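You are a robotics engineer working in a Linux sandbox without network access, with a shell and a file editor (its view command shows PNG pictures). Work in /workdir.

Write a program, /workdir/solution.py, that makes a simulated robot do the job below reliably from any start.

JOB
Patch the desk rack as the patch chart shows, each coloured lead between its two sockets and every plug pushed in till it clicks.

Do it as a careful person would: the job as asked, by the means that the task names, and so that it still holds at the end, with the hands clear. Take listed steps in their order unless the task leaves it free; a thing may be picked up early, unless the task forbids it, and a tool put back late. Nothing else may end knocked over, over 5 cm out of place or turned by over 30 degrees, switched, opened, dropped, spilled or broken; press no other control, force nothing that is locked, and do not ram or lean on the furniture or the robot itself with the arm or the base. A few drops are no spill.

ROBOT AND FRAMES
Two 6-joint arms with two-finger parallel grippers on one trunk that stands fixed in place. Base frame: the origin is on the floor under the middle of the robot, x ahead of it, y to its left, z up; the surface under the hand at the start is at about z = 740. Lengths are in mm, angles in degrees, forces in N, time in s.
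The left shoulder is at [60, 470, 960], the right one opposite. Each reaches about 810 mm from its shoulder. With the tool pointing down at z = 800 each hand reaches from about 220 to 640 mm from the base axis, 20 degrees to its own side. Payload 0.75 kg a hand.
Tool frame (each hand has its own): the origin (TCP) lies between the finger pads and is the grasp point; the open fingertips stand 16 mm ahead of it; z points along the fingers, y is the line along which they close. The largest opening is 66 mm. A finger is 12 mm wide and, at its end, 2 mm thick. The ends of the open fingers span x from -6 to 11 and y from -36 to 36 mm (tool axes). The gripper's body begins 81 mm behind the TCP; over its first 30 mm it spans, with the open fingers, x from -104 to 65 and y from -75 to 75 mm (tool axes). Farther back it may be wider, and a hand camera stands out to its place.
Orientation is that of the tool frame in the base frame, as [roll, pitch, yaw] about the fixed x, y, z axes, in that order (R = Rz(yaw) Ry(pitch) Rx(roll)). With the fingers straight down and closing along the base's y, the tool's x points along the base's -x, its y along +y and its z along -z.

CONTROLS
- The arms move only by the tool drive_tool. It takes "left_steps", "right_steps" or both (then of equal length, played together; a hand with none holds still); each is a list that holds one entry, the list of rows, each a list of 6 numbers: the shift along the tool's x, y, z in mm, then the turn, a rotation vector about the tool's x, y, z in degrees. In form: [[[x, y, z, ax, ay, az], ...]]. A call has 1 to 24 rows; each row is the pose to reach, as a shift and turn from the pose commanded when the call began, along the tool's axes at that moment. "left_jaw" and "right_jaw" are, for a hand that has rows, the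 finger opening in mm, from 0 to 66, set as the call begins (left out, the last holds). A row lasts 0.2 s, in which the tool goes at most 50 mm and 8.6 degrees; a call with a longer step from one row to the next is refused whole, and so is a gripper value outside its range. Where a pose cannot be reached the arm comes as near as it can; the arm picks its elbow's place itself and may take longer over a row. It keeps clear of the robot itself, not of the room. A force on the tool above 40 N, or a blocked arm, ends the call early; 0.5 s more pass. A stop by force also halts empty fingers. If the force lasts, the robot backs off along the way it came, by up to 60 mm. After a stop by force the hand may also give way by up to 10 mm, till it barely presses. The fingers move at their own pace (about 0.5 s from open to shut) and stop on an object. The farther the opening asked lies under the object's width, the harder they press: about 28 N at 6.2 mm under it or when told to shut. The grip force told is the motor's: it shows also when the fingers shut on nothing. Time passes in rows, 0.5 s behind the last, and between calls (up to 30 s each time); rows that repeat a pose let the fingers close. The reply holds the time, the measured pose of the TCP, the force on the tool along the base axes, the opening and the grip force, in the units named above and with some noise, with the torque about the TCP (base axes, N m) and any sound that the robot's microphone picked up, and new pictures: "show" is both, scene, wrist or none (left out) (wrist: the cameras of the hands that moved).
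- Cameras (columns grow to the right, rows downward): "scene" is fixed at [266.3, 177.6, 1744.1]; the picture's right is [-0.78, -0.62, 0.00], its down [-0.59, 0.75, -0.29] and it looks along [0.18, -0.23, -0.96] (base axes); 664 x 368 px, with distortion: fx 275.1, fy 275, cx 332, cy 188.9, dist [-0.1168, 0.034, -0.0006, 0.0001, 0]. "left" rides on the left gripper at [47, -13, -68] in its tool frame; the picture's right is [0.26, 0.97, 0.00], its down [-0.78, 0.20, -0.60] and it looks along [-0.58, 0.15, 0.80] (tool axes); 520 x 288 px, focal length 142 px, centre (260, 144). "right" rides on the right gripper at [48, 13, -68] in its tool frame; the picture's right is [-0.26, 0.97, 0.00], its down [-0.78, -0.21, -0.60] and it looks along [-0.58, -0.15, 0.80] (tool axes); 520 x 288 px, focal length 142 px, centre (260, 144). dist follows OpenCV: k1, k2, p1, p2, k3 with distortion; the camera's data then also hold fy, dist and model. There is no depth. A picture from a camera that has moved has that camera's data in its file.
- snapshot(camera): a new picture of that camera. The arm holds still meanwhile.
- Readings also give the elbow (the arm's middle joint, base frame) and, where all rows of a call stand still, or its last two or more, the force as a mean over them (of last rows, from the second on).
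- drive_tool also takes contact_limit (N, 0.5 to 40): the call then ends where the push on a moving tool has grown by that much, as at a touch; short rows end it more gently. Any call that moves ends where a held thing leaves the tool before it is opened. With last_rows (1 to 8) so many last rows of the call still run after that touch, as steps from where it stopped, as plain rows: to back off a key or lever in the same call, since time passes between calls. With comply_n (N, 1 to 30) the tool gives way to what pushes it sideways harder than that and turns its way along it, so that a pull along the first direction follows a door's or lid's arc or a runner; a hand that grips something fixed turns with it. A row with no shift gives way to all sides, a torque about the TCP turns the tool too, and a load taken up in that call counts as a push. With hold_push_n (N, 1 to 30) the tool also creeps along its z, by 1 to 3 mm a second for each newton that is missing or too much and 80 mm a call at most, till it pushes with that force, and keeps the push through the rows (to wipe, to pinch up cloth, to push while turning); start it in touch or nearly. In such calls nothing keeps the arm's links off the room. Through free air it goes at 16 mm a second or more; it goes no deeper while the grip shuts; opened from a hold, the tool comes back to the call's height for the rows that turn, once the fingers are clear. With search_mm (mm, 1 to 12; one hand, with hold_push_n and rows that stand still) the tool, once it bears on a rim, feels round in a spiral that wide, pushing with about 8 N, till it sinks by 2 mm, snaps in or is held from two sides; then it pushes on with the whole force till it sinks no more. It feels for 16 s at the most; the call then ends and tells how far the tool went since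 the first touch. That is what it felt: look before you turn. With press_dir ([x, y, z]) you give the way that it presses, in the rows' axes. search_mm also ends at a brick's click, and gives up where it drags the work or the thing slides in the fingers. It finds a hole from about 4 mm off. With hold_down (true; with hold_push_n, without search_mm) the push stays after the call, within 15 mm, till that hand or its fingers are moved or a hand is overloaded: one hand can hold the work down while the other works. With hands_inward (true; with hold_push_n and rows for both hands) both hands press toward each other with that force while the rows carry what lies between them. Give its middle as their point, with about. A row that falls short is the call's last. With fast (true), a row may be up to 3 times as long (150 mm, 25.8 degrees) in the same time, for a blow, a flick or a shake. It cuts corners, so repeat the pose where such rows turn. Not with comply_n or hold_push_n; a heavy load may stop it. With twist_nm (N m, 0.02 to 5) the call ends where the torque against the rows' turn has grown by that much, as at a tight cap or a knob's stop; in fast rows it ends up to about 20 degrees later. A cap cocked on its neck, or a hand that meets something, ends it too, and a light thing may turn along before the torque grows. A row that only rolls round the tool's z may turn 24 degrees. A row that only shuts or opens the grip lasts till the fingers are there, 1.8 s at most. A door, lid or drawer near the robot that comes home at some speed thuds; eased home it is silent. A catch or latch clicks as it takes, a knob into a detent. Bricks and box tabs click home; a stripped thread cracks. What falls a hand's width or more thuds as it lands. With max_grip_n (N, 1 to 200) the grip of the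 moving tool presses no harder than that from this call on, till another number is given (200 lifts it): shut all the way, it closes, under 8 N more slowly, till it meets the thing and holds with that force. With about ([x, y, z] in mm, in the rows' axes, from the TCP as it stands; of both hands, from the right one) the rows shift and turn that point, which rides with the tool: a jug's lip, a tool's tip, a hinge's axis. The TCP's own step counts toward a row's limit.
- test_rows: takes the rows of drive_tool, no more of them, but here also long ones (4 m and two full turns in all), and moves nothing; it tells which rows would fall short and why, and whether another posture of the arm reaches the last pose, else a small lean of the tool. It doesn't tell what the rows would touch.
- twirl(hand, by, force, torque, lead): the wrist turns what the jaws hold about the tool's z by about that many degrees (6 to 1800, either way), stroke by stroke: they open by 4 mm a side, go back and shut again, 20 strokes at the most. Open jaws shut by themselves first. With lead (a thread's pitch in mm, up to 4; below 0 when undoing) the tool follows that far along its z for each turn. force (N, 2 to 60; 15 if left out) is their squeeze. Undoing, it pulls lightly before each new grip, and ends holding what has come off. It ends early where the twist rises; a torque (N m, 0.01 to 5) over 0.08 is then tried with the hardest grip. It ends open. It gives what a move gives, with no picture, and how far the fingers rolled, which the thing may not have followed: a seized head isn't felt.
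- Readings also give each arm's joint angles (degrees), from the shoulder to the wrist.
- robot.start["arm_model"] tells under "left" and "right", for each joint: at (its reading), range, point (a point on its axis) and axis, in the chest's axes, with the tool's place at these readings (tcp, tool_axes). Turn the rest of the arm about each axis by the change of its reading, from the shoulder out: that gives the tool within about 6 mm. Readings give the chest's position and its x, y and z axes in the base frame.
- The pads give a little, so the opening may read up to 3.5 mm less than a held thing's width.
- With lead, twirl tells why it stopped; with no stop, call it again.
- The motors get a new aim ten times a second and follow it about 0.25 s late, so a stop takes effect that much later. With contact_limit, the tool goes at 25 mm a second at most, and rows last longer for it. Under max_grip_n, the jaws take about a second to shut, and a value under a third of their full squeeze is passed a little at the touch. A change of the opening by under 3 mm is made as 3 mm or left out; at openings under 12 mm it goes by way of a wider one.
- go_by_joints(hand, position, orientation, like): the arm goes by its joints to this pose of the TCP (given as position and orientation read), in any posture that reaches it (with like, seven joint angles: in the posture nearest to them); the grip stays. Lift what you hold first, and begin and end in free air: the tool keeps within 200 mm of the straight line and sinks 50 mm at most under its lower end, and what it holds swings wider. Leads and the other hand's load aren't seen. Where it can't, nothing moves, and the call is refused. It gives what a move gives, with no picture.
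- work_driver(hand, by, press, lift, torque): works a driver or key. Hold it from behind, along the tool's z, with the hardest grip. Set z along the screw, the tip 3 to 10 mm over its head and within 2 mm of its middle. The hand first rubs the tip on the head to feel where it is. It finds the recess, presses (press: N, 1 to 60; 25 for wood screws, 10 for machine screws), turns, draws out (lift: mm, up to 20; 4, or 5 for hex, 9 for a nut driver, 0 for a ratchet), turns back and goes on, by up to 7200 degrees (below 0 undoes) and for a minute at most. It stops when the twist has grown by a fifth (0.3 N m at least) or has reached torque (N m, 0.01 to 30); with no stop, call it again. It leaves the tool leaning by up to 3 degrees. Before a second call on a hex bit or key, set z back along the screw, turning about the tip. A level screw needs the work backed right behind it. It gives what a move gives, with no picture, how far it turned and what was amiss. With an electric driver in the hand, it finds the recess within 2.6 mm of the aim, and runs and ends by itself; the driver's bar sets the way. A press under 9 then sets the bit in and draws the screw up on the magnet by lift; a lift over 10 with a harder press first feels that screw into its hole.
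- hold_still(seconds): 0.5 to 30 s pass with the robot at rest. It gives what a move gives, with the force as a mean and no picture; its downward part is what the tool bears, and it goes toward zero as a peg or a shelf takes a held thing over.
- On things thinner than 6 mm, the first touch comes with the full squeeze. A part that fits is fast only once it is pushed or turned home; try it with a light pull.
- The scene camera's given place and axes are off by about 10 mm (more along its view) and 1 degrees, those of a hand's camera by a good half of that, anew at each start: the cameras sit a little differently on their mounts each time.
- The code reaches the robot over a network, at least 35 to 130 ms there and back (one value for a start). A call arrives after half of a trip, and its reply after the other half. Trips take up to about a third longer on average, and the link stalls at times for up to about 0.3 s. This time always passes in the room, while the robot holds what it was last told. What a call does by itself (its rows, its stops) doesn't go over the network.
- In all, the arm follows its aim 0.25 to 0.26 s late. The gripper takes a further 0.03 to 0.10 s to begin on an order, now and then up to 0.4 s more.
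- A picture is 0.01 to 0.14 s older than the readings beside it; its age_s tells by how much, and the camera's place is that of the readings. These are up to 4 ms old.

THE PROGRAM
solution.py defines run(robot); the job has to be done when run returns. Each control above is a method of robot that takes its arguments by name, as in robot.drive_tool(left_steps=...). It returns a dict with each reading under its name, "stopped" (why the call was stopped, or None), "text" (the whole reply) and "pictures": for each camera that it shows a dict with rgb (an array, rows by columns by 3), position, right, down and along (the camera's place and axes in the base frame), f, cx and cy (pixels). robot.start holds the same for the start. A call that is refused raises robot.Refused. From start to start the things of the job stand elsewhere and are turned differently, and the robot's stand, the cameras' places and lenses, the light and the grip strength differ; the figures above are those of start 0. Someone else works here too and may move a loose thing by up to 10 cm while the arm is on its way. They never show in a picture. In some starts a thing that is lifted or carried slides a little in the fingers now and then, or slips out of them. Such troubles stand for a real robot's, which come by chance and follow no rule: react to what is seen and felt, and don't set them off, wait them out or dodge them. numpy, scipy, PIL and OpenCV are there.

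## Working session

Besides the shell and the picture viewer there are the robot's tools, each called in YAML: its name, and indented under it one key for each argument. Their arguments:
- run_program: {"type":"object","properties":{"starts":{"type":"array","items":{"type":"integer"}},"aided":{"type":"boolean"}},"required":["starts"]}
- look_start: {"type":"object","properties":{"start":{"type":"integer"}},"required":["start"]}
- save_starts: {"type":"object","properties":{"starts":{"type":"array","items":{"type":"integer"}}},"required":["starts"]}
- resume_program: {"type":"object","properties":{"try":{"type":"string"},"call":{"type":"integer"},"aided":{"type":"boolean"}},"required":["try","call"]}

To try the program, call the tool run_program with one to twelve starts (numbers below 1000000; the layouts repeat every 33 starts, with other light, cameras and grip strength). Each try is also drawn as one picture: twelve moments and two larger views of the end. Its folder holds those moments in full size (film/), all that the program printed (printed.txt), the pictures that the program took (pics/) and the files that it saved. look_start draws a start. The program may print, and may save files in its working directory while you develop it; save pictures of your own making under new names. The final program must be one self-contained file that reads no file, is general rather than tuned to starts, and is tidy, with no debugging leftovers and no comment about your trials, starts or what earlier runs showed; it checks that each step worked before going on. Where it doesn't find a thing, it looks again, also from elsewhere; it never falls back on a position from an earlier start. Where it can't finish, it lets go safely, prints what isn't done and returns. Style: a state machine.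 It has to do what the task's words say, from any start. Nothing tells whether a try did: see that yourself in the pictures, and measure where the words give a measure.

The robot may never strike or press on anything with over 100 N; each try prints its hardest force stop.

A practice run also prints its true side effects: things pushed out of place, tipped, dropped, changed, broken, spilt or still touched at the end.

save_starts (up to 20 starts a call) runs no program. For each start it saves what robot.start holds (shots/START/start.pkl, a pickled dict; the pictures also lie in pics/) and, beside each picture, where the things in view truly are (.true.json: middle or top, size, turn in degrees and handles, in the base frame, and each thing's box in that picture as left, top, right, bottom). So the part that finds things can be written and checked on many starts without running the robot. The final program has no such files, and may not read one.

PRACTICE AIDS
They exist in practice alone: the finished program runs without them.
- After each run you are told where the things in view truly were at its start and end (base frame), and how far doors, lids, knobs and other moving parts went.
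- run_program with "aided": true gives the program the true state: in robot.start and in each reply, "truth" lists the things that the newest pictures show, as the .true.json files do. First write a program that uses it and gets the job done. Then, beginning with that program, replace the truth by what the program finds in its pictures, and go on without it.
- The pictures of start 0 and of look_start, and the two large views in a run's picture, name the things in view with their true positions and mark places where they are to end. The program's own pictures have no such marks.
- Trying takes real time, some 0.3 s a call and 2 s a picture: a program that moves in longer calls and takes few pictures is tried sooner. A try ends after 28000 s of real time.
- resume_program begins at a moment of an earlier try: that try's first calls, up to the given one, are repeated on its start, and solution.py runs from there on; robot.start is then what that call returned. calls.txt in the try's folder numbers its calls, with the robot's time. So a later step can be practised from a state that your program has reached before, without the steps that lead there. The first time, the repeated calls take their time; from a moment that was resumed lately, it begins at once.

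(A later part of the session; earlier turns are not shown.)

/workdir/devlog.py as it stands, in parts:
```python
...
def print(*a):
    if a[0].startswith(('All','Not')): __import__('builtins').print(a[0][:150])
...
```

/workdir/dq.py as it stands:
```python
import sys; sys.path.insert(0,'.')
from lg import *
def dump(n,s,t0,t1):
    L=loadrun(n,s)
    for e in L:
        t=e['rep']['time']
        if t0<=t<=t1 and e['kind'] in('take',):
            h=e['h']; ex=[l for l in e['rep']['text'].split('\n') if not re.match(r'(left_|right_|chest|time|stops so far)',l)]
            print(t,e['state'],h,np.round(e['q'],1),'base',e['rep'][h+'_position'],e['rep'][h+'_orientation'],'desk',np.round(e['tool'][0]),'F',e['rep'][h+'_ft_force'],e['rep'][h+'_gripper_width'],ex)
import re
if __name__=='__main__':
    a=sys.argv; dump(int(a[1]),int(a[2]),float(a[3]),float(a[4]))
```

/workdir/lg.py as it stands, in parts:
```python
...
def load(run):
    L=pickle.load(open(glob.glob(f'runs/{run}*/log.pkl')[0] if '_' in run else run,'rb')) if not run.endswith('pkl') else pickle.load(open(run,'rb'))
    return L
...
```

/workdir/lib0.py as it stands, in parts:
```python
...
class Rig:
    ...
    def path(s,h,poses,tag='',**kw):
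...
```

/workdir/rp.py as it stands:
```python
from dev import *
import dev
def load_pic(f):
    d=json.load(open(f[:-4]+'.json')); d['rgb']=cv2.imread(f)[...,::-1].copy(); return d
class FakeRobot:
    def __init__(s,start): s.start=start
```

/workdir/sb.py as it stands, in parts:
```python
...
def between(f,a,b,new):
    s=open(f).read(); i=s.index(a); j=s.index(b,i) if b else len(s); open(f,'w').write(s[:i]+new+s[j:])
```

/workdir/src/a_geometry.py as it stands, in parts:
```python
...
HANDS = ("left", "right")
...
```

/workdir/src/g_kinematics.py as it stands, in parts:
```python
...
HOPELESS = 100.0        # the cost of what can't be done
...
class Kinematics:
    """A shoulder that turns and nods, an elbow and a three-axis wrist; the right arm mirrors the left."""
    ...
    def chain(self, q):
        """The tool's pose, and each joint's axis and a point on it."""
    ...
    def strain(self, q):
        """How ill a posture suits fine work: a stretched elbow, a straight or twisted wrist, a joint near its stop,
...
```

```bash
cd /workdir; python dq.py 15 12 734 742 | cut -c1-200; cat > tmp/body.py <<'E'
import sys; sys.path.insert(0,'.')
from lg import *
import re
rows=[]
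for f in sorted(glob.glob('runs/01[0-9]_start*/log.pkl')):
    try: L=pickle.load(open(f,'rb'))
    except Exception as e: continue
    for e in L:
        if e['kind']=='take':
            m=re.search(r'out of reach.*',e['rep']['text'])
            if m: print(f[5:-8],e['rep']['time'],e['state'],e['h'],np.round(e['q']),e['rep'][e['h']+'_position'],e['rep'][e['h']+'_orientation'],m.group(0)[40:150])
E
python tmp/body.py
```

```text
734.1 approach right [ 56.4  39.9  84.  -34.7  62.9 -70.9] base [410.6, -125.5, 812.1] [178.6, -30.5, -34.3] desk [ -98. -111.   71.] F [-2.2, -3.4, -0.5] 66.1 ["right joints allow a turn about the to
737.0 grasp right [ 56.5  44.6  83.9 -36.2  60.  -67.2] base [409.1, -127.0, 772.9] [178.1, -30.8, -34.8] desk [ -99. -112.   32.] F [-1.0, -3.8, -0.3] 23.9 ["right joints allow a turn about the tool'
740.1 grasp right [ 54.6  44.7  84.6 -30.9  55.9 -72.7] base [408.7, -126.4, 760.5] [178.3, -25.1, -33.6] desk [-100. -111.   20.] F [0.6, 2.2, 0.1] 23.9 ["right joints allow a turn about the tool's z
740.9 grasp right [ 54.6  44.7  84.7 -30.9  55.9 -72.7] base [408.7, -126.5, 760.5] [178.3, -25.1, -33.6] desk [-100. -111.   20.] F [1.0, 3.0, -0.9] 23.9 ["right joints allow a turn about the tool's 
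011_start19 800.7 approach right [ 30.   7. 136. -97.   0. -82.] [406.4, -275.7, 851.7] [-179.8, -37.1, 28.4] rm can: row 9 (row 9: the arm can't take that pose from this posture; short by 12.0 mm and 3.0 degrees)
011_start19 803.2 withdraw right [ 30.   5. 137. -97.   1. -82.] [403.9, -276.9, 863.0] [179.9, -38.5, 28.6] rm can: row 2 (row 2: the arm can't take that pose from this posture; short by 8.0 mm and 0.0 degrees)
011_start19 805.6 withdraw right [ 30.  -0. 139. -95.   1. -84.] [397.9, -280.3, 884.6] [179.8, -41.3, 28.5] rm can: row 2 (row 2: the arm can't take that pose from this posture; short by 8.0 mm and 0.0 degrees)
011_start19 873.4 approach right [  30.    4.  138.  -73.    2. -106.] [399.5, -279.4, 861.5] [179.3, -37.7, 28.5] rm can: row 8 (row 8: the arm can't take that pose from this posture; short by 5.0 mm and 1.0 degrees)
011_start32 751.9 survey right [  44.    6.  131.  -83.   -1. -130.] [367.4, -170.6, 882.9] [154.3, -35.1, 85.3] rm can: row 10 (row 10: joint 6 at its end (1 is at the shoulder); short by 4.0 mm and 2.0 degrees)
011_start7 1764.4 survey right [  39.   10.  124.  -69.   -1. -104.] [419.7, -169.5, 893.9] [-172.0, -45.2, 29.8] rm can: row 11 (row 11: the arm can't take that pose from this posture; short by 7.0 mm and 1.0 degrees)
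011_start7 1767.2 survey right [  39.    8.  126.  -67.   -0. -106.] [415.7, -177.5, 899.2] [-172.2, -45.2, 28.7] rm can: row 1 (row 1: joint 6 at its end (1 is at the shoulder); short by 19.0 mm and 4.0 degrees)
011_start7 2013.9 survey right [ 39.  12. 123. -82.  -2. -91.] [425.7, -164.0, 892.1] [-171.4, -45.1, 29.4] rm can: row 11 (row 11: the arm can't take that pose from this posture; short by 5.0 mm and 1.0 degrees)
011_start7 2016.2 survey right [ 39.  11. 124. -78.  -1. -94.] [423.8, -168.4, 896.0] [-171.9, -45.4, 28.9] rm can: row 1 (row 1: the arm can't take that pose from this posture; short by 18.0 mm and 3.0 degrees)
012_start0 594.6 drag right [ 53.  24. 133. -72.  27. -49.] [333.7, -251.5, 758.4] [-179.6, -29.4, -11.3] rm can: row 8 (row 8: the arm would meet the robot's body; short by 5.0 mm and 0.0 degrees)
012_start0 596.8 withdraw right [ 53.  23. 133. -71.  27. -50.] [333.1, -247.6, 764.1] [-178.3, -29.1, -11.8] rm can: row 1 (row 1: the arm would meet the robot's body; short by 12.0 mm and 1.0 degrees)
012_start0 599.0 withdraw right [ 53.  22. 133. -71.  27. -50.] [333.4, -244.0, 771.9] [-177.1, -29.5, -12.0] rm can: row 1 (row 1: the arm would meet the robot's body; short by 12.0 mm and 1.0 degrees)
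012_start0 601.2 withdraw right [ 54.  21. 133. -71.  27. -50.] [333.8, -241.4, 778.1] [-176.0, -29.8, -12.7] rm can: row 1 (row 1: the arm would meet the robot's body; short by 15.0 mm and 1.0 degrees)
012_start0 626.4 drag right [ 57.  17. 133. -57.  34. -60.] [319.9, -246.0, 799.7] [-179.8, -29.9, -14.1] rm can: row 9 (row 9: the arm would meet the robot's body; short by 4.0 mm and 0.0 degrees)
012_start0 659.5 drag right [ 53.  25. 134. -79.  27. -44.] [334.6, -253.7, 757.0] [-179.2, -30.5, -9.4] rm can: row 4 (row 4: the arm would meet the robot's body; short by 8.0 mm and 0.0 degrees)
012_start0 661.7 withdraw right [ 53.  23. 134. -79.  27. -44.] [334.7, -251.2, 762.7] [-178.3, -30.9, -9.7] rm can: row 1 (row 1: the arm would meet the robot's body; short by 15.0 mm and 1.0 degrees)
012_start0 663.9 withdraw right [ 53.  23. 134. -79.  26. -44.] [334.3, -248.7, 766.5] [-177.4, -30.8, -10.2] rm can: row 1 (row 1: the arm would meet the robot's body; short by 14.0 mm and 1.0 degrees)
012_start0 666.1 withdraw right [ 53.  21. 134. -77.  26. -46.] [335.5, -246.2, 773.0] [-176.8, -31.0, -10.2] rm can: row 1 (row 1: the arm would meet the robot's body; short by 13.0 mm and 1.0 degrees)
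012_start0 668.3 withdraw right [ 54.  21. 134. -78.  27. -45.] [335.7, -242.7, 778.5] [-175.8, -31.5, -10.5] rm can: row 1 (row 1: the arm would meet the robot's body; short by 13.0 mm and 1.0 degrees)
012_start0 670.5 withdraw right [ 54.  19. 135. -77.  26. -46.] [336.1, -240.5, 785.1] [-174.9, -31.6, -10.9] rm can: row 1 (row 1: the arm would meet the robot's body; short by 13.0 mm and 0.0 degrees)
012_start0 829.2 drag right [ 58.  15. 133. -54.  37. -59.] [310.0, -248.0, 805.2] [179.7, -29.9, -16.8] rm can: row 9 (row 9: the arm would meet the robot's body; short by 4.0 mm and 0.0 degrees)
012_start0 852.5 drag right [ 58.  16. 133. -53.  36. -60.] [309.3, -246.3, 804.3] [-179.9, -29.4, -16.9] rm can: row 9 (row 9: the arm would meet the robot's body; short by 4.0 mm and 0.0 degrees)
012_start0 875.7 drag right [ 60.  15. 133. -53.  37. -58.] [302.5, -241.4, 805.1] [-179.7, -29.6, -16.9] rm can: row 9 (row 9: the arm would meet the robot's body; short by 4.0 mm and 0.0 degrees)
012_start0 899.0 drag right [ 55.  17. 133. -58.  32. -62.] [323.8, -249.2, 796.8] [180.0, -29.0, -11.8] rm can: row 9 (row 9: the arm would meet the robot's body; short by 4.0 mm and 0.0 degrees)
012_start0 922.3 drag right [ 56.  15. 134. -57.  33. -62.] [316.2, -249.3, 804.1] [179.9, -29.4, -11.5] rm can: row 8 (row 8: the arm would meet the robot's body; short by 4.0 mm and 0.0 degrees)
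012_start0 1248.7 grasp left [ 60.  20. 127. -94.  11. -51.] [310.8, 118.5, 807.4] [167.2, -33.3, -17.2] rm can: row 11 (row 11: the arm would meet the robot's body; short by 1.0 mm and 5.0 degrees)
012_start1 521.4 lay_down left [  43.   31.  108. -111.   -0.  -65.] [451.7, 104.8, 810.7] [176.1, -41.1, -37.1] rm can: row 7 (row 7: the arm can't take that pose from this posture; short by 5.0 mm and 2.0 degrees)
012_start1 1684.9 lay_down left [  43.   31.  107. -114.   -1.  -61.] [452.1, 104.3, 809.7] [175.7, -40.9, -37.1] rm can: row 7 (row 7: the arm can't take that pose from this posture; short by 5.0 mm and 2.0 degrees)
012_start1 2127.4 drag right [ 64.  36. 108. -53.  34. -67.] [335.1, -105.5, 754.8] [-176.9, -29.9, -4.6] rm can: row 16 (row 16: the arm would meet the robot's body; short by 7.0 mm and 0.0 degrees)
012_start1 2129.6 withdraw right [ 64.  35. 108. -53.  34. -67.] [334.3, -104.7, 756.8] [-176.6, -29.9, -4.9] rm can: row 1 (row 1: the arm would meet the robot's body; short by 15.0 mm and 0.0 degrees)
012_start1 2132.1 withdraw right [ 64.  34. 108. -53.  34. -68.] [334.3, -102.0, 764.9] [-175.9, -30.1, -5.3] rm can: row 1 (row 1: the arm would meet the robot's body; short by 15.0 mm and 0.0 degrees)
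012_start1 2134.3 withdraw right [ 64.  33. 108. -53.  34. -68.] [334.9, -98.6, 772.9] [-174.6, -30.3, -5.7] rm can: row 1 (row 1: the arm would meet the robot's body; short by 15.0 mm and 1.0 degrees)
012_start1 2156.1 drag right [ 64.  31. 107. -48.  37. -71.] [336.5, -101.1, 792.0] [-175.2, -30.0, -7.9] rm can: row 8 (row 8: the arm would meet the robot's body; short by 3.0 mm and 0.0 degrees)
012_start1 2178.4 drag right [ 60.  14. 134. -68.  21. -70.] [301.1, -189.6, 807.9] [-176.4, -29.8, 11.2] rm can: row 7 (row 7: the arm would meet the robot's body; short by 5.0 mm and 0.0 degrees)
012_start1 2199.1 drag right [ 66.  30. 106. -43.  42. -71.] [325.3, -106.4, 796.7] [-177.0, -29.0, -12.1] rm can: row 7 (row 7: the arm would meet the robot's body; short by 4.0 mm and 0.0 degrees)
012_start1 2275.2 drag right [ 59.  14. 135. -71.  21. -67.] [302.2, -191.0, 807.8] [-176.2, -30.4, 11.3] rm can: row 7 (row 7: the arm would meet the robot's body; short by 5.0 mm and 0.0 degrees)
012_start1 2296.1 drag right [ 59.  14. 134. -67.  21. -71.] [299.2, -191.2, 805.7] [-176.4, -29.1, 11.0] rm can: row 7 (row 7: the arm would meet the robot's body; short by 4.0 mm and 0.0 degrees)
012_start1 2326.7 drag right [  57.   28.  121.  -51.   13. -102.] [318.3, -133.5, 759.3] [-177.3, -24.7, 26.8] rm can: row 13 (row 13: the arm would meet the robot's body; short by 4.0 mm and 0.0 degrees)
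012_start1 3616.1 drag right [ 61.  21. 124. -64.  20. -93.] [314.5, -134.3, 799.4] [175.2, -30.4, 33.9] rm can: row 12 (row 12: the arm would meet the robot's body; short by 12.0 mm and 0.0 degrees)
012_start1 3741.7 withdraw left [  20.   17.  153.  -38.  -22. -153.] [312.5, 326.8, 763.0] [171.2, -29.5, -30.1] rm can: row 1 (row 1: the arm would meet the robot's body; short by 6.0 mm and 0.0 degrees)
012_start1 3744.0 withdraw left [  20.   14.  154.  -41.  -21. -150.] [315.2, 329.4, 774.7] [171.4, -30.6, -29.6] rm can: row 1 (row 1: the arm would meet the robot's body; short by 6.0 mm and 0.0 degrees)
012_start1 3746.3 withdraw left [  19.   12.  154.  -41.  -21. -149.] [315.9, 330.4, 782.6] [171.5, -31.5, -29.2] rm can: row 1 (row 1: the arm would meet the robot's body; short by 11.0 mm and 0.0 degrees)
012_start1 3748.5 withdraw left [  20.   10.  155.  -41.  -20. -149.] [316.0, 330.2, 788.4] [171.9, -32.3, -29.5] rm can: row 1 (row 1: the arm would meet the robot's body; short by 10.0 mm and 1.0 degrees)
012_start17 1172.3 drag right [ 65.  36. 107. -37.  52. -46.] [307.6, -166.8, 755.3] [-179.2, -29.4, -42.5] rm can: row 11 (row 11: the arm would meet the robot's body; short by 6.0 mm and 0.0 degrees)
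012_start17 1174.6 withdraw right [ 65.  35. 107. -36.  52. -46.] [306.9, -165.2, 759.2] [-178.6, -29.0, -43.1] rm can: row 1 (row 1: the arm would meet the robot's body; short by 18.0 mm and 1.0 degrees)
012_start17 1202.1 drag right [ 68.  35.  99. -29.  64. -43.] [288.6, -139.0, 789.6] [-178.7, -29.2, -51.9] rm can: row 12 (row 12: the arm would meet the robot's body; short by 5.0 mm and 0.0 degrees)
012_start17 1236.1 drag right [ 65.  36. 106. -36.  53. -48.] [307.4, -167.2, 754.9] [179.6, -29.2, -41.5] rm can: row 2 (row 2: the arm would meet the robot's body; short by 3.0 mm and 0.0 degrees)
012_start17 1238.4 withdraw right [ 65.  35. 107. -36.  53. -48.] [307.4, -166.1, 760.6] [-179.8, -28.9, -41.9] rm can: row 1 (row 1: the arm would meet the robot's body; short by 13.0 mm and 1.0 degrees)
012_start17 1272.3 drag right [ 65.  35. 107. -37.  52. -47.] [308.4, -163.3, 762.9] [-178.5, -28.9, -42.1] rm can: row 2 (row 2: the arm would meet the robot's body; short by 4.0 mm and 0.0 degrees)
012_start17 1598.9 drag right [ 68.  14. 135. -55.  36. -59.] [265.2, -216.0, 807.1] [179.8, -29.9, -5.5] rm can: row 7 (row 7: the arm would meet the robot's body; short by 4.0 mm and 0.0 degrees)
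012_start17 1616.9 drag right [ 61.  16. 131. -54.  36. -62.] [303.4, -221.0, 805.4] [-179.9, -29.6, -10.9] rm can: row 6 (row 6: the arm would meet the robot's body; short by 7.0 mm and 0.0 degrees)
012_start17 1635.1 drag right [ 62.  17. 129. -51.  38. -59.] [301.2, -221.6, 804.0] [-179.9, -29.8, -15.8] rm can: row 7 (row 7: the arm would meet the robot's body; short by 4.0 mm and 0.0 degrees)
012_start17 1653.3 drag right [ 65.  14. 135. -57.  34. -60.] [280.1, -218.7, 807.4] [-179.5, -29.8, -5.8] rm can: row 7 (row 7: the arm would meet the robot's body; short by 5.0 mm and 0.0 degrees)
012_start17 1671.4 drag right [ 62.  18. 129. -51.  39. -60.] [302.7, -220.3, 805.1] [-179.9, -29.7, -16.0] rm can: row 7 (row 7: the arm would meet the robot's body; short by 7.0 mm and 0.0 degrees)
012_start19 147.2 drag right [ 64.  18. 127. -61.  28. -74.] [303.5, -162.8, 809.6] [179.9, -31.3, 11.5] rm can: row 6 (row 6: the arm would meet the robot's body; short by 8.0 mm and 1.0 degrees)
012_start19 231.9 drag right [ 64.  18. 127. -60.  28. -75.] [302.1, -161.9, 810.4] [-179.9, -31.0, 11.7] rm can: row 6 (row 6: the arm would meet the robot's body; short by 9.0 mm and 1.0 degrees)
012_start19 257.8 drag right [ 64.  18. 128. -62.  28. -73.] [302.2, -163.9, 810.1] [-179.9, -31.4, 11.2] rm can: row 6 (row 6: the arm would meet the robot's body; short by 8.0 mm and 1.0 degrees)
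012_start19 282.6 drag right [ 62.  17. 129. -63.  24. -78.] [302.4, -164.8, 808.9] [179.8, -30.7, 17.0] rm can: row 7 (row 7: the arm would meet the robot's body; short by 8.0 mm and 1.0 degrees)
012_start19 306.8 drag right [ 64.  18. 127. -62.  28. -73.] [302.1, -161.2, 809.9] [-179.5, -31.3, 11.4] rm can: row 6 (row 6: the arm would meet the robot's body; short by 10.0 mm and 1.0 degrees)
012_start19 725.6 drag right [ 65.  36. 107. -55.  32. -75.] [335.5, -93.0, 756.7] [179.8, -30.8, 6.9] rm can: row 7 (row 7: the arm would meet the robot's body; short by 4.0 mm and 0.0 degrees)
012_start19 727.8 withdraw right [ 65.  36. 107. -55.  32. -75.] [334.7, -92.1, 757.2] [179.8, -30.9, 6.5] rm can: row 1 (row 1: the arm would meet the robot's body; short by 14.0 mm and 1.0 degrees)
012_start19 730.1 withdraw right [ 65.  36. 107. -55.  32. -75.] [333.6, -92.0, 757.1] [179.8, -30.7, 6.3] rm can: row 1 (row 1: the arm would meet the robot's body; short by 14.0 mm and 0.0 degrees)
012_start19 732.4 withdraw right [ 65.  35. 107. -55.  32. -76.] [333.7, -89.0, 762.9] [-179.5, -31.0, 6.3] rm can: row 1 (row 1: the arm would meet the robot's body; short by 13.0 mm and 1.0 degrees)
012_start19 734.6 withdraw right [ 65.  35. 107. -54.  32. -76.] [333.7, -87.5, 766.3] [-179.2, -31.2, 6.1] rm can: row 1 (row 1: the arm would meet the robot's body; short by 20.0 mm and 1.0 degrees)
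012_start19 904.5 drag right [ 69.  46.  85. -38.  59. -60.] [328.0, -64.6, 757.8] [-179.3, -32.2, -27.6] rm can: row 11 (row 11: the arm would meet the robot's body; short by 7.0 mm and 0.0 degrees)
012_start19 906.8 withdraw right [ 69.  46.  85. -38.  59. -60.] [325.4, -62.9, 763.5] [-179.0, -31.9, -28.0] rm can: row 1 (row 1: the arm would meet the robot's body; short by 20.0 mm and 1.0 degrees)
012_start32 254.4 drag right [ 58.  27. 127. -87.  21. -56.] [332.2, -172.9, 759.4] [179.3, -31.7, 16.6] rm can: row 13 (row 13: the arm would meet the robot's body; short by 4.0 mm and 0.0 degrees)
012_start32 256.8 withdraw right [ 58.  26. 128. -86.  21. -57.] [332.9, -171.2, 767.2] [-179.8, -32.1, 16.0] rm can: row 1 (row 1: the arm would meet the robot's body; short by 16.0 mm and 1.0 degrees)
012_start32 259.2 withdraw right [ 57.  24. 128. -87.  20. -56.] [332.8, -170.1, 774.9] [-178.5, -32.7, 15.4] rm can: row 1 (row 1: the arm would meet the robot's body; short by 14.0 mm and 1.0 degrees)
012_start32 261.5 withdraw right [ 57.  23. 128. -87.  20. -56.] [333.7, -168.0, 781.5] [-177.6, -33.3, 14.9] rm can: row 1 (row 1: the arm would meet the robot's body; short by 16.0 mm and 1.0 degrees)
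< truncated lines 75-85 >
...727.6 drag right [  46.   11.  143.    3.   -4. -166.] [300.7, -221.1, 799.3] [-171.1, -28.5, 27.5] rm can: row 14 (row 14: the arm would meet the robot's body; short by 9.0 mm and 1.0 degrees)
012_start32 1729.7 drag right [  46.   11.  143.    3.   -4. -167.] [300.6, -219.3, 799.8] [-170.9, -28.6, 27.4] rm can: row 3 (row 3: the arm would meet the robot's body; short by 3.0 mm and 0.0 degrees)
012_start32 1752.5 drag right [  46.   11.  144.    8.   -5. -171.] [300.2, -222.1, 801.0] [-171.0, -29.0, 26.9] rm can: row 14 (row 14: the arm would meet the robot's body; short by 10.0 mm and 1.0 degrees)
012_start32 1754.8 drag right [  46.   11.  143.    2.   -4. -165.] [299.2, -221.6, 800.6] [-170.6, -28.6, 26.8] rm can: row 3 (row 3: the arm would meet the robot's body; short by 3.0 mm and 0.0 degrees)
012_start32 1774.2 drag right [ 56.  15. 135. -59.  21. -99.] [307.4, -216.7, 795.6] [170.8, -24.5, 31.6] rm can: row 8 (row 8: the arm would meet the robot's body; short by 10.0 mm and 0.0 degrees)
012_start32 1798.3 drag right [  46.   11.  143.   -3.   -3. -161.] [297.7, -220.9, 800.2] [-171.1, -28.0, 28.1] rm can: row 14 (row 14: the arm would meet the robot's body; short by 10.0 mm and 1.0 degrees)
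012_start32 1800.6 drag right [  46.   11.  143.    3.   -4. -167.] [300.7, -221.1, 800.5] [-171.3, -28.9, 28.1] rm can: row 3 (row 3: the arm would meet the robot's body; short by 3.0 mm and 0.0 degrees)
012_start32 1822.7 drag right [  46.   10.  143.    5.   -3. -168.] [297.5, -222.6, 801.3] [-171.0, -28.1, 27.2] rm can: row 13 (row 13: the arm would meet the robot's body; short by 3.0 mm and 0.0 degrees)
012_start32 1824.8 drag right [  46.   11.  143.    4.   -4. -167.] [300.2, -221.5, 801.3] [-170.8, -28.8, 27.0] rm can: row 3 (row 3: the arm would meet the robot's body; short by 5.0 mm and 0.0 degrees)
012_start7 249.8 drag left [ 52.  22. 135. -88.  19. -70.] [332.9, 225.7, 767.7] [-172.1, -28.2, -27.6] rm can: row 9 (row 9: the arm would meet the robot's body; short by 7.0 mm and 0.0 degrees)
012_start7 252.0 withdraw left [ 52.  21. 135. -88.  18. -71.] [332.7, 226.3, 770.9] [-171.9, -28.4, -28.5] rm can: row 1 (row 1: the arm would meet the robot's body; short by 14.0 mm and 1.0 degrees)
012_start7 254.3 withdraw left [ 52.  19. 136. -86.  19. -74.] [332.6, 226.4, 780.1] [-171.5, -28.8, -29.6] rm can: row 1 (row 1: the arm would meet the robot's body; short by 11.0 mm and 1.0 degrees)
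012_start7 281.6 drag left [  47.   10.  143.   19.   -4. -163.] [299.6, 220.0, 803.6] [161.7, -24.8, -6.0] rm can: row 14 (row 14: the arm would meet the robot's body; short by 4.0 mm and 2.0 degrees)
012_start7 283.9 drag left [  46.   10.  144.   25.   -4. -168.] [301.5, 225.5, 800.8] [162.3, -24.3, -5.1] rm can: row 4 (row 4: the arm would meet the robot's body; short by 9.0 mm and 3.0 degrees)
012_start7 286.9 withdraw left [  45.    3.  147.   25.    1. -169.] [287.2, 237.7, 821.9] [161.4, -22.9, -5.5] rm can: row 5 (row 5: the arm can't take that pose from this posture; short by 7.0 mm and 3.0 degrees)
012_start7 313.9 drag left [  46.   11.  144.   26.   -5. -172.] [303.6, 225.0, 801.1] [163.3, -25.7, -7.4] rm can: row 15 (row 15: the arm would meet the robot's body; short by 8.0 mm and 3.0 degrees)
012_start7 315.9 drag left [  46.   11.  143.   27.   -4. -169.] [300.3, 225.6, 799.8] [162.2, -23.7, -4.4] rm can: row 3 (row 3: the arm would meet the robot's body; short by 3.0 mm and 1.0 degrees)
012_start7 319.0 withdraw left [  46.    4.  146.   22.    1. -162.] [288.1, 232.8, 820.5] [160.0, -21.4, -1.8] rm can: row 4 (row 4: the arm can't take that pose from this posture; short by 9.0 mm and 5.0 degrees)
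012_start7 345.0 drag left [  44.    9.  141.   -0.    1. -141.] [313.5, 221.4, 814.7] [160.6, -22.5, -1.9] rm can: row 11 (row 11: the arm can't take that pose from this posture; short by 4.0 mm and 2.0 degrees)
012_start7 348.1 drag left [  46.   12.  142.   21.   -3. -166.] [305.6, 223.6, 795.1] [163.5, -24.1, -7.3] rm can: row 4 (row 4: the arm would meet the robot's body; short by 4.0 mm and 2.0 degrees)
012_start7 374.4 drag left [  46.   10.  143.   26.   -4. -168.] [301.5, 223.7, 801.6] [162.1, -24.1, -4.9] rm can: row 14 (row 14: the arm would meet the robot's body; short by 8.0 mm and 3.0 degrees)
012_start7 376.6 drag left [  46.   10.  144.   26.   -4. -169.] [300.4, 226.8, 800.6] [162.4, -23.9, -4.9] rm can: row 3 (row 3: the arm would meet the robot's body; short by 4.0 mm and 1.0 degrees)
012_start7 379.2 withdraw left [  46.    5.  146.   25.   -0. -166.] [290.6, 235.3, 818.6] [160.4, -22.4, -2.3] rm can: row 3 (row 3: joint 6 at its end (1 is at the shoulder); short by 6.0 mm and 3.0 degrees)
012_start7 789.3 drag right [ 64.  36. 108. -49.  42. -62.] [335.7, -137.6, 756.3] [179.2, -31.1, -14.8] rm can: row 13 (row 13: the arm would meet the robot's body; short by 8.0 mm and 0.0 degrees)
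012_start7 791.5 withdraw right [ 64.  36. 108. -50.  42. -61.] [332.8, -136.6, 756.4] [179.8, -31.0, -14.9] rm can: row 1 (row 1: the arm would meet the robot's body; short by 14.0 mm and 1.0 degrees)
012_start7 793.6 withdraw right [ 64.  35. 108. -49.  42. -61.] [333.1, -134.3, 760.5] [-179.5, -31.0, -15.1] rm can: row 1 (row 1: the arm would meet the robot's body; short by 17.0 mm and 1.0 degrees)
012_start7 795.8 withdraw right [ 64.  34. 108. -49.  41. -62.] [332.3, -131.1, 766.3] [-178.5, -30.7, -15.7] rm can: row 1 (row 1: the arm would meet the robot's body; short by 15.0 mm and 1.0 degrees)
012_start7 798.0 withdraw right [ 65.  33. 108. -49.  41. -62.] [332.4, -128.6, 770.6] [-177.7, -30.7, -16.1] rm can: row 1 (row 1: the arm would meet the robot's body; short by 18.0 mm and 1.0 degrees)
012_start7 986.0 drag right [ 66.  38. 102. -47.  45. -64.] [334.4, -112.9, 760.8] [179.8, -31.4, -15.4] rm can: row 6 (row 6: the arm would meet the robot's body; short by 5.0 mm and 0.0 degrees)
012_start7 988.2 withdraw right [ 66.  38. 102. -46.  45. -64.] [333.3, -111.2, 761.0] [179.7, -31.3, -15.2] rm can: row 1 (row 1: the arm would meet the robot's body; short by 13.0 mm and 0.0 degrees)
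012_start7 990.4 withdraw right [ 66.  38. 102. -46.  45. -64.] [333.1, -109.6, 761.6] [180.0, -31.4, -15.3] rm can: row 1 (row 1: the arm would meet the robot's body; short by 14.0 mm and 1.0 degrees)
012_start7 992.5 withdraw right [ 66.  38. 102. -46.  46. -64.] [332.4, -108.3, 762.8] [-179.9, -31.3, -15.3] rm can: row 1 (row 1: the arm would meet the robot's body; short by 17.0 mm and 1.0 degrees)
012_start7 994.7 withdraw right [ 66.  37. 102. -46.  46. -64.] [333.8, -105.7, 769.9] [-178.7, -31.5, -16.2] rm can: row 1 (row 1: the arm would meet the robot's body; short by 15.0 mm and 1.0 degrees)
012_start7 1245.0 drag right [ 59.  29. 123. -79.  22. -63.] [333.3, -152.6, 759.3] [179.4, -31.4, 16.4] rm can: row 10 (row 10: the arm would meet the robot's body; short by 7.0 mm and 1.0 degrees)
012_start7 1247.1 withdraw right [ 60.  28. 124. -80.  22. -62.] [332.5, -149.4, 766.2] [-179.7, -32.2, 16.0] rm can: row 1 (row 1: the arm would meet the robot's body; short by 14.0 mm and 1.0 degrees)
012_start7 1249.3 withdraw right [ 60.  27. 124. -80.  22. -63.] [333.4, -147.5, 770.7] [-179.4, -32.7, 16.2] rm can: row 1 (row 1: the arm would meet the robot's body; short by 19.0 mm and 1.0 degrees)
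012_start7 1251.4 withdraw right [ 60.  26. 124. -79.  22. -63.] [332.9, -145.8, 775.1] [-178.7, -32.9, 15.6] rm can: row 1 (row 1: the arm would meet the robot's body; short by 16.0 mm and 1.0 degrees)
012_start7 1253.6 withdraw right [ 60.  26. 124. -78.  22. -64.] [332.8, -144.0, 778.9] [-178.4, -33.1, 15.6] rm can: row 1 (row 1: the arm would meet the robot's body; short by 17.0 mm and 1.0 degrees)
012_start7 1332.7 drag right [ 58.  21. 126. -68.  20. -81.] [329.3, -155.5, 796.2] [179.2, -31.1, 21.7] rm can: row 8 (row 8: the arm would meet the robot's body; short by 9.0 mm and 0.0 degrees)
012_start7 1352.0 drag right [ 59.  21. 125. -64.  23. -79.] [328.1, -154.9, 798.7] [179.9, -31.1, 16.2] rm can: row 7 (row 7: the arm would meet the robot's body; short by 4.0 mm and 0.0 degrees)
012_start9 89.9 drag left [ 61.  31. 118. -42.  49. -39.] [309.0, 232.8, 757.4] [179.1, -31.7, 47.4] rm can: row 15 (row 15: the arm would meet the robot's body; short by 5.0 mm and 0.0 degrees)
012_start9 92.1 withdraw left [ 61.  31. 118. -42.  49. -39.] [308.6, 232.9, 757.8] [179.2, -32.0, 47.4] rm can: row 1 (row 1: the arm would meet the robot's body; short by 15.0 mm and 0.0 degrees)
012_start9 94.2 withdraw left [ 61.  31. 118. -42.  50. -38.] [307.8, 233.1, 758.4] [179.2, -32.2, 47.9] rm can: row 1 (row 1: the arm would meet the robot's body; short by 12.0 mm and 1.0 degrees)
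012_start9 96.6 withdraw left [ 61.  30. 118. -41.  50. -38.] [306.9, 230.3, 763.5] [178.5, -31.7, 49.0] rm can: row 1 (row 1: the arm would meet the robot's body; short by 11.0 mm and 0.0 degrees)
012_start9 98.8 withdraw left [ 62.  30. 117. -40.  51. -39.] [307.5, 224.2, 769.1] [177.8, -31.5, 49.2] rm can: row 1 (row 1: the arm would meet the robot's body; short by 12.0 mm and 1.0 degrees)
012_start9 439.6 drag left [ 72.  50.  67. -35.  59. -89.] [324.8, -38.1, 800.8] [-179.5, -31.1, 0.4] rm can: row 5 (row 5: the arm would meet the robot's body; short by 5.0 mm and 0.0 degrees)
012_start9 464.8 drag left [ 72.  53.  62. -34.  62. -87.] [330.8, -39.0, 794.8] [-179.6, -30.5, 5.1] rm can: row 5 (row 5: the arm would meet the robot's body; short by 4.0 mm and 0.0 degrees)
012_start9 485.3 approach left [ 29.  11. 137. -91.   1. -93.] [392.0, 286.2, 817.9] [-177.2, -31.6, -33.4] rm can: row 7 (row 7: the arm can't take that pose from this posture; short by 8.0 mm and 1.0 degrees)
012_start9 650.5 drag left [ 72.  53.  62. -34.  63. -87.] [330.2, -40.6, 794.7] [180.0, -30.3, 5.7] rm can: row 6 (row 6: the arm would meet the robot's body; short by 7.0 mm and 0.0 degrees)
012_start9 674.9 drag left [ 72.  53.  61. -34.  63. -87.] [330.0, -41.4, 795.3] [-180.0, -30.5, 6.1] rm can: row 5 (row 5: the arm would meet the robot's body; short by 4.0 mm and 0.0 degrees)
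012_start9 698.9 drag left [ 72.  53.  61. -34.  63. -87.] [331.0, -41.7, 794.5] [179.9, -30.5, 6.0] rm can: row 5 (row 5: the arm would meet the robot's body; short by 3.0 mm and 0.0 degrees)
012_start9 729.5 drag right [ 61.  31. 117. -74.  19. -74.] [327.3, -107.1, 757.5] [-179.6, -31.1, 24.2] rm can: row 3 (row 3: the arm would meet the robot's body; short by 10.0 mm and 1.0 degrees)
012_start9 731.6 withdraw right [ 62.  31. 117. -73.  19. -75.] [327.1, -105.6, 762.6] [-179.3, -31.4, 23.9] rm can: row 1 (row 1: the arm would meet the robot's body; short by 12.0 mm and 0.0 degrees)
012_start9 733.8 withdraw right [ 62.  30. 117. -73.  19. -75.] [327.3, -102.3, 769.3] [-178.8, -32.1, 23.8] rm can: row 1 (row 1: the arm would meet the robot's body; short by 18.0 mm and 1.0 degrees)
012_start9 736.0 withdraw right [ 62.  29. 117. -71.  19. -76.] [327.3, -101.3, 774.2] [-178.6, -32.3, 23.5] rm can: row 1 (row 1: the arm would meet the robot's body; short by 15.0 mm and 1.0 degrees)
012_start9 768.4 withdraw right [ 61.  30. 117. -72.  18. -76.] [327.4, -103.9, 768.9] [-178.2, -31.6, 23.6] rm can: row 1 (row 1: the arm would meet the robot's body; short by 10.0 mm and 0.0 degrees)
012_start9 770.6 withdraw right [ 61.  29. 118. -72.  18. -76.] [327.2, -102.8, 772.4] [-177.8, -31.9, 23.1] rm can: row 1 (row 1: the arm would meet the robot's body; short by 13.0 mm and 1.0 degrees)
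012_start9 866.3 survey right [  32.   -3.  141.  -85.   -0. -100.] [378.2, -267.3, 888.8] [176.1, -41.4, 38.6] rm can: row 8 (row 8: the arm can't take that pose from this posture; short by 11.0 mm and 4.0 degrees)
012_start9 1153.6 drag left [ 61.  32. 116. -44.  50. -42.] [316.7, 221.6, 759.3] [180.0, -33.2, 42.3] rm can: row 10 (row 10: the arm would meet the robot's body; short by 7.0 mm and 0.0 degrees)
012_start9 1155.8 withdraw left [ 62.  32. 116. -44.  51. -42.] [316.1, 218.7, 760.4] [-180.0, -33.3, 42.7] rm can: row 1 (row 1: the arm would meet the robot's body; short by 11.0 mm and 0.0 degrees)
012_start9 1157.9 withdraw left [ 62.  32. 116. -44.  51. -42.] [316.1, 217.7, 760.7] [179.9, -33.3, 42.6] rm can: row 1 (row 1: the arm would meet the robot's body; short by 17.0 mm and 1.0 degrees)
012_start9 1160.1 withdraw left [ 62.  32. 116. -44.  50. -42.] [316.0, 217.1, 761.2] [179.7, -33.2, 42.8] rm can: row 1 (row 1: the arm would meet the robot's body; short by 17.0 mm and 1.0 degrees)
012_start9 1162.3 withdraw left [ 62.  32. 115. -44.  51. -41.] [316.0, 215.8, 761.8] [179.4, -33.2, 43.1] rm can: row 1 (row 1: the arm would meet the robot's body; short by 14.0 mm and 1.0 degrees)
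012_start9 1164.5 withdraw left [ 62.  31. 115. -43.  51. -42.] [315.6, 210.1, 767.8] [178.3, -32.8, 44.0] rm can: row 1 (row 1: the arm would meet the robot's body; short by 16.0 mm and 1.0 degrees)
014_start0 806.6 put_back right [  35.   25.  119. -117.    3.  -62.] [456.2, -202.8, 802.4] [177.8, -37.0, 34.5] rm can: row 11 (row 11: the arm can't take that pose from this posture; short by 5.0 mm and 2.0 degrees)
015_start12 762.1 drag right [ 67.  48.  76. -25.  73. -80.] [313.2, -72.2, 774.5] [164.4, -23.7, -18.5] rm can: row 1 (row 1: the arm would meet the robot's body; short by 5.0 mm and 0.0 degrees)
015_start12 781.0 drag right [ 67.  42.  86. -28.  63. -79.] [317.0, -81.5, 777.0] [170.0, -24.1, -16.0] rm can: row 10 (row 10: the arm would meet the robot's body; short by 6.0 mm and 0.0 degrees)
015_start12 801.2 drag right [ 67.  48.  76. -25.  73. -80.] [313.4, -75.1, 773.9] [164.4, -23.7, -18.7] rm can: row 1 (row 1: the arm would meet the robot's body; short by 4.0 mm and 0.0 degrees)
015_start12 820.8 drag right [ 67.  44.  83. -27.  66. -76.] [312.8, -77.8, 777.5] [170.1, -24.3, -21.3] rm can: row 12 (row 12: the arm would meet the robot's body; short by 6.0 mm and 0.0 degrees)
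015_start15 509.0 lift right [   4.    8.  146.  -34.   -3. -133.] [389.1, -442.6, 805.4] [-171.1, -27.7, -11.3] rm can: row 7 (row 7: the arm can't take that pose from this posture; short by 6.0 mm and 1.0 degrees)
015_start15 510.0 put_back right [   4.    6.  146.  -43.   -1. -124.] [388.0, -441.9, 811.7] [-171.9, -27.7, -11.0] rm can: row 1 (row 1: the arm can't take that pose from this posture; short by 8.0 mm and 1.0 degrees)
015_start15 542.6 grasp right [  3.   7. 145. -94.  -0. -72.] [385.1, -451.5, 805.1] [-173.0, -26.2, -11.8] rm can: row 1 (row 1: the arm can't take that pose from this posture; short by 7.0 mm and 0.0 degrees)
015_start15 1162.2 finish right [  18.   -6.  146.  -61.   -1. -103.] [389.6, -356.5, 883.5] [-165.4, -38.4, -2.5] rm can: row 5 (row 5: the arm can't take that pose from this posture; short by 14.0 mm and 2.0 degrees)
015_start7 125.8 approach left [  28.    8.  139.  -81.    1. -106.] [390.6, 299.0, 831.0] [-173.9, -32.5, -36.9] rm can: row 5 (row 5: the arm can't take that pose from this posture; short by 3.0 mm and 1.0 degrees)
```

```bash
cd /workdir; grep -n "def resting" -A14 src/e_plug.py; grep -n "def level" -A6 src/e_plug.py; cat > tmp/body.py <<'E'
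import sys; sys.path.insert(0,'.')
from lg import *
import re
st=pickle.load(open('shots/0/start.pkl','rb')); K={h:Kinematics(st,h) for h in HANDS}
hit=[];ok=[]
for f in sorted(glob.glob('runs/01[1-9]_start*/log.pkl')):
    try: L=pickle.load(open(f,'rb'))
    except Exception as e: continue
    for e in L:
        if e['kind']=='take':
            t=e['rep']['text']
            if "meet the robot's body" in t:
                m=re.search(r'short by ([0-9.]+) mm',t)
                if float(m.group(1))<=8: hit.append(e['q'])
            elif 'out of reach' not in t: ok.append(e['q'])
pickle.dump((np.array(hit),np.array(ok)),open('tmp/body.pkl','wb')); print(len(hit),len(ok), K['left'].shoulder,K['left'].upper,K['left'].fore,K['left'].palm)
E
python tmp/body.py
```

```text
173:def resting(plug):
174-    """The plug lying flat, unless it is clearly propped up by something."""
175-    pitch = np.degrees(np.arcsin(plug.R[2, 0]))
176-    if plug(-50 * X)[2] < PLUG_HEIGHT + 3 and abs(pitch) < 7:
177-        return level(plug)
178-    return Pose(plug.p, rot(yaw_of(plug) * Z) @ rot(-pitch * Y))
179-
180-
181-def in_socket(socket, depth, roll=0.0):
182-    """A plug on a socket's axis, its tip that far in."""
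183-    return Pose(SOCKETS[socket] + depth * X, rot(roll * X))
184-
185-
186-def mask_plug(picture, plug, blocked):
187-    """Block the pixels of a plug's barrel, or free a strip along its middle that was taken for the fingers."""
168:def level(plug):
169-    """The plug as it would lie flat on the desk."""
170-    return Pose([*plug.p[:2], PLUG_HEIGHT], rot(yaw_of(plug) * Z))
171-
172-
173-def resting(plug):
174-    """The plug lying flat, unless it is clearly propped up by something."""
64 16923 [ 60.  469.8 959.9] 305.842001693685 300.0404306089431 199.82374733749748
```

```bash
cd /workdir; cat > tmp/body2.py <<'E'
import sys; sys.path.insert(0,'.')
from lg import *
from scipy.optimize import differential_evolution
st=pickle.load(open('shots/0/start.pkl','rb')); K=Kinematics(st,'left')
hit,ok=pickle.load(open('tmp/body.pkl','rb'))
def feat(q):
    pose,ax,pts=K.chain(q); w=pts[3]
    bend, twist = q[2] - K.crook, q[3] + q[5]
    a=w[0]-K.shoulder[0]; b=w[2]-K.shoulder[2]
    return np.r_[w,min(188-a,195-a-0.6*b,90-b),pose([0,0,-100]),pts[2]]
H=np.array([feat(q) for q in hit]); O=np.array([feat(q) for q in ok])
o=np.argsort(H[:,1])
for i in o[::2]: print(np.round(hit[i]),np.round(H[i]))
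print('ok with beyond>-10:',(O[:,3]>-10).sum(), 'beyond>0',(O[:,3]>0).sum())
m=(O[:,1]<130)&(O[:,3]>-25)
print(np.round(O[m][np.argsort(-O[m][:,3])][:40:3,:7]))
E
python tmp/body2.py
```

```text
[ 72.  53.  61. -34.  63. -87.] [ 229.  -52.  967.   19.  280.  -47.  881.  145.  207. 1092.]
[ 72.  53.  62. -34.  63. -87.] [ 230.  -51.  967.   18.  280.  -46.  881.  145.  208. 1093.]
[ 72.  50.  67. -35.  59. -89.] [ 222.  -41.  972.   26.  273.  -40.  886.  141.  214. 1107.]
[ 67.  48.  76. -25.  73. -80.] [ 257.   -1.  950.   -9.  285.   37.  862.  161.  228. 1118.]
[ 69.  46.  85. -38.  59. -60.] [ 233.   17.  927.   15.  280.   41.  842.  152.  228. 1124.]
[ 68.  35.  99. -29.  64. -43.] [ 225.   65.  964.   23.  257.  102.  877.  143.  265. 1172.]
[ 66.  30. 106. -43.  42. -71.] [ 229.   96.  971.   19.  277.  101.  884.  144.  284. 1188.]
[ 65.  35. 107. -37.  52. -47.] [ 233.  102.  937.   15.  271.  133.  850.  154.  271. 1173.]
[ 64.  31. 107. -48.  37. -71.] [ 236.  104.  964.   12.  286.  102.  878.  149.  285. 1187.]
[ 64.  36. 108. -53.  34. -67.] [ 235.  108.  927.   13.  285.  107.  841.  157.  269. 1169.]
[ 61.  32. 116. -44.  50. -42.] [ 236.  148.  926.   12.  276.  185.  843.  161.  285. 1182.]
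[  57.   28.  121.  -51.   13. -102.] [ 248.  179.  940.   -0.  283.  156.  850.  164.  308. 1198.]
[ 64.  18. 127. -61.  28. -74.] [ 202.  183.  980.   41.  253.  173.  895.  126.  336. 1227.]
[ 64.  18. 128. -62.  28. -73.] [ 200.  184.  980.   43.  251.  174.  895.  125.  337. 1227.]
[ 62.  18. 129. -51.  39. -60.] [ 207.  193.  978.   37.  255.  207.  892.  129.  340. 1228.]
[ 62.  17. 129. -51.  38. -59.] [ 206.  195.  977.   39.  253.  208.  890.  129.  340. 1228.]
[ 61.  16. 131. -54.  36. -62.] [ 206.  203.  979.   37.  255.  212.  892.  128.  345. 1231.]
[ 65.  14. 135. -57.  34. -60.] [ 181.  210.  980.   62.  231.  214.  894.  115.  352. 1237.]
[ 58.  16. 133. -53.  36. -60.] [ 215.  218.  978.   29.  262.  232.  891.  132.  353. 1233.]
[ 60.  14. 134. -68.  21. -70.] [ 206.  221.  981.   36.  254.  205.  894.  127.  357. 1236.]
[ 57.  17. 133. -57.  34. -60.] [ 223.  222.  973.   24.  272.  234.  886.  139.  351. 1230.]
[ 55.  17. 133. -58.  32. -62.] [ 229.  229.  971.   19.  276.  239.  884.  142.  353. 1230.]
[ 53.  24. 133. -72.  27. -49.] [ 237.  233.  932.   11.  285.  242.  845.  167.  327. 1208.]
[ 52.  22. 135. -88.  19. -70.] [ 237.  245.  942.   11.  285.  235.  855.  163.  339. 1217.]
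[  46.   12.  142.   21.   -3. -166.] [ 235.  290.  970.   13.  270.  257.  883.  145.  383. 1241.]
[  46.   11.  143.    3.   -4. -167.] [ 231.  291.  973.   16.  266.  255.  886.  141.  386. 1243.]
[  46.   11.  143.   27.   -4. -169.] [ 229.  292.  974.   18.  264.  259.  887.  138.  387. 1244.]
[  46.   11.  143.    3.   -4. -167.] [ 231.  293.  973.   16.  266.  257.  887.  140.  387. 1243.]
[  46.   11.  143.    4.   -4. -167.] [ 230.  293.  974.   17.  265.  257.  888.  139.  388. 1244.]
[  46.   10.  144.   26.   -4. -169.] [ 229.  293.  975.   17.  264.  260.  888.  138.  389. 1244.]
[  43.   19.  143.  -12.  -13. -158.] [ 241.  299.  941.    7.  276.  260.  856.  171.  365. 1225.]
[  20.   17.  153.  -38.  -22. -153.] [ 244.  402.  935.    4.  278.  364.  849.  195.  420. 1230.]
ok with beyond>-10: 345 beyond>0 286
[[206. -38. 990.  31. 258. -36. 905.]
 [215. -51. 989.  23. 265. -45. 903.]
 [217. -50. 989.  21. 267. -44. 903.]
 [230. -52. 967.  18. 280. -47. 881.]
 [214.  52. 999.  18. 245.  91. 912.]
 [231. 100. 941.  17. 283.  92. 856.]
 [232.  80. 946.  16. 283.  92. 860.]
 [232.  81. 933.  16. 282.  95. 848.]
 [233.  80. 937.  15. 283.  93. 852.]
 [233.  82. 932.  15. 283.  96. 847.]
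 [233. 102. 933.  15. 270. 134. 846.]
 [234. 109. 935.  14. 283. 121. 849.]
 [234. 102. 933.  14. 271. 133. 846.]
 [234.  83. 932.  14. 284.  97. 846.]]
```

```bash
cd /workdir; cat > tmp/body3.py <<'E'
import sys; sys.path.insert(0,'.')
from lg import *
st=pickle.load(open('shots/0/start.pkl','rb')); K=Kinematics(st,'left')
hit,ok=pickle.load(open('tmp/body.pkl','rb'))
P=np.array([(-104,-25,-96),(-104,25,-96),(-20,75,-96),(-20,-75,-96)])
def feat(q):
    pose,ax,pts=K.chain(q); w=pts[3]; c=pose(P); c=c[c[:,0].argmin()]
    a=w[0]-K.shoulder[0]; b=w[2]-K.shoulder[2]
    return np.r_[w,min(188-a,195-a-0.6*b,90-b),c]
H=np.array([feat(q) for q in hit]); O=np.array([feat(q) for q in ok])
o=np.argsort(H[:,1])
print(np.round(H[o[::3]]))
m=(O[:,3]<0)&(O[:,6]<900)
print(np.percentile(O[m,4],[0,0.1,0.5,1,2,5]))
print(np.round(O[m][np.argsort(O[m][:,4])][:60:5]))
E
python tmp/body3.py
```

```text
[[229. -52. 967.  19. 190. -31. 825.]
 [230. -50. 967.  18. 191. -27. 825.]
 [257.  -1. 950.  -9. 186.  30. 823.]
 [249.  26. 957.  -1. 185.  52. 825.]
 [229.  96. 971.  19. 185. 107. 829.]
 [233. 103. 929.  15. 188.  93. 787.]
 [235. 108. 927.  13. 196. 124. 785.]
 [236. 157. 927.  12. 196. 148. 784.]
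 [202. 183. 980.  41. 163. 165. 837.]
 [222. 192. 970.  26. 175. 157. 833.]
 [206. 195. 977.  39. 162. 208. 835.]
 [166. 206. 980.  70. 125. 227. 838.]
 [215. 218. 978.  29. 170. 230. 837.]
 [207. 222. 980.  37. 160. 199. 840.]
 [229. 229. 971.  19. 184. 245. 830.]
 [234. 240. 929.  14. 194. 257. 786.]
 [235. 290. 970.  13. 172. 244. 843.]
 [229. 291. 975.  16. 167. 241. 850.]
 [231. 293. 973.  16. 173. 277. 836.]
 [230. 293. 973.  17. 171. 276. 837.]
 [241. 299. 941.   7. 186. 287. 803.]
 [243. 405. 945.   5. 189. 389. 806.]]
[172.62 181.45 205.47 220.65 237.06 260.32]
[[ 228.  168. 1031.  -16.  173.  190.  894.]
 [ 246.  -14. 1003.  -17.  175.   18.  877.]
 [ 228.   72. 1026.  -13.  176.  102.  890.]
 [ 236.  221. 1036.  -27.  182.  241.  899.]
 [ 257.   -4.  951.   -9.  186.   27.  824.]
 [ 254.  212. 1015.  -32.  193.  217.  879.]
 [ 249.  296. 1029.  -36.  197.  280.  890.]
 [ 253.  151. 1029.  -39.  200.  177.  892.]
 [ 257.  255. 1033.  -45.  201.  278.  897.]
 [ 252.  236. 1032.  -40.  202.  214.  893.]
 [ 257.  368. 1017.  -36.  202.  370.  879.]
 [ 259.  282.  929.  -11.  203.  272.  791.]]
```

```bash
cd /workdir; grep -n "strain(" src/*.py; cat > tmp/e1.py <<'E'
import sys; sys.path.insert(0,'.')
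from sb import *
f='src/g_kinematics.py'
between(f,'    def strain(self, q):','    def least_step','''    def strain(self, q):
        """How ill a posture suits fine work: a stretched elbow, a straight or twisted wrist, a joint near its stop."""
        bend, twist = q[2] - self.crook, q[3] + q[5]
        beyond = max(17 - bend, *(self.low + 8 - q), *(q - self.high + 8), -290 - twist, twist + 20)
        if beyond > 0:
            return HOPELESS + beyond
        return (max(40 - bend, 0) / 16) ** 2 + (max(22 - abs(q[4]), 0) / 14) ** 2 + (q[3] / 130) ** 4

    def against_trunk(self, pose):
        """How far the gripper's body reaches into the room that the trunk needs."""
        return max(np.min(self.shoulder[::2] + (144, -90) - pose(GRIPPER_BODY)[:, ::2], axis=1).max(), 0.0)

''')
E
cat sb.py; sed -n 1,53p src/d_fingers.py
```

```text
src/g_kinematics.py:69:    def strain(self, q):
src/i_arm.py:54:            best = min(best, (self.kinematics.strain(q), q), key=lambda entry: entry[0])
src/k_plan.py:219:        def strain(plug):
src/k_plan.py:223:        if strain(end) > min(pushing) + AWKWARD:
src/k_plan.py:227:            yield Way(moves + [(k, socket, None)], cost + extra + min(strain(ends[k]), 20.0), after, leads)
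def sub(f,a,b,n=1):
    s=open(f).read(); assert s.count(a)>=1,(f,a); open(f,'w').write(s.replace(a,b) if n==0 else s.replace(a,b,n))
def between(f,a,b,new):
    s=open(f).read(); i=s.index(a); j=s.index(b,i) if b else len(s); open(f,'w').write(s[:i]+new+s[j:])


# ---------------------------------------------------------------- the fingers, as the hand's camera sees them

def finger_edges(width):
    """Points on the outline of the two fingertips in the tool frame, with the outline's direction there."""
    points, along, group = [], [], []
    for side in (-1, 1):
        y = side * width / 2
        for k, (corner, way, stops) in enumerate((
                ((8.5, y, 16), (-1, 0, 0), np.linspace(2, 8, 8)),
                ((-1.2, y, 16), (-0.349, side * 0.093, -1), np.linspace(3, 36, 16)),
                ((8.5, y + side * 1.86, 16), (0.214, side * 0.406, -1), np.linspace(2, 20, 16)))):
            points += [np.array(corner) + t * np.array(way) for t in stops]
            along += [unit(np.array(way, float))] * len(stops)
            group += [3 * (side > 0) + k] * len(stops)
    return np.array(points), np.array(along), np.array(group)


def finger_outline(picture, mount, width):
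    """Pixels of the fingertips' outline, the normals that point off the fingers, and the edge each is on."""
    points, along, group = finger_edges(width)
    uv = picture.project(mount, points)
    normal = unit(picture.project(mount, points + along) - uv)[:, ::-1] * [1, -1]
    return uv, normal * np.array([1, 1, -1, -1, -1, 1])[group, None], group


def swarm_pixels(picture, camera, steps, points):
    """Pixels of the points for each of a batch of small moves of the camera."""
    turns = Rotation.from_rotvec(np.radians(steps[:, 3:])).as_matrix() @ camera.R
    return picture.pixel((points - (camera.p + steps[:, :3])[:, None]) @ turns)


def fit_mount(picture, mount, width):
    """The camera's true pose in the tool frame from a picture of the open fingers, and the share that fits."""
    points = finger_edges(width)[0]
    light = np.log(cv2.GaussianBlur(picture.rgb, (0, 0), 1.0).max(-1) + 10.0)
    light = np.clip(light, np.log(70.0), np.log(130.0))
    spread = np.array([6, 6, 6, 0.6, 0.6, 0.6])
    normal = finger_outline(picture, mount, width)[1]

    def score(steps):
        uv = swarm_pixels(picture, mount, steps, points)
        return sum(sample(light, uv + k * normal) - sample(light, uv - k * normal) for k in (1.5, 4)).mean(1)

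    step = best_of_swarm(score, spread, 12)[0]
    for reach in (3, 2, 1.5):
        uv, normal, group = finger_outline(picture, mount.moved(step), width)
        offset, strength = find_edges(picture, uv, normal, reach, group < 0, group, 0.5)
        found, error = uv + offset[:, None] * normal, edge_spread(strength)
        step, _, residual = robust_fit(
            lambda s: ((picture.project(mount.moved(s), points) - found) * normal).sum(1) / error, step, 1.5, spread)
    return mount.moved(step), float(np.mean(np.abs(residual * error) < 0.7))
```

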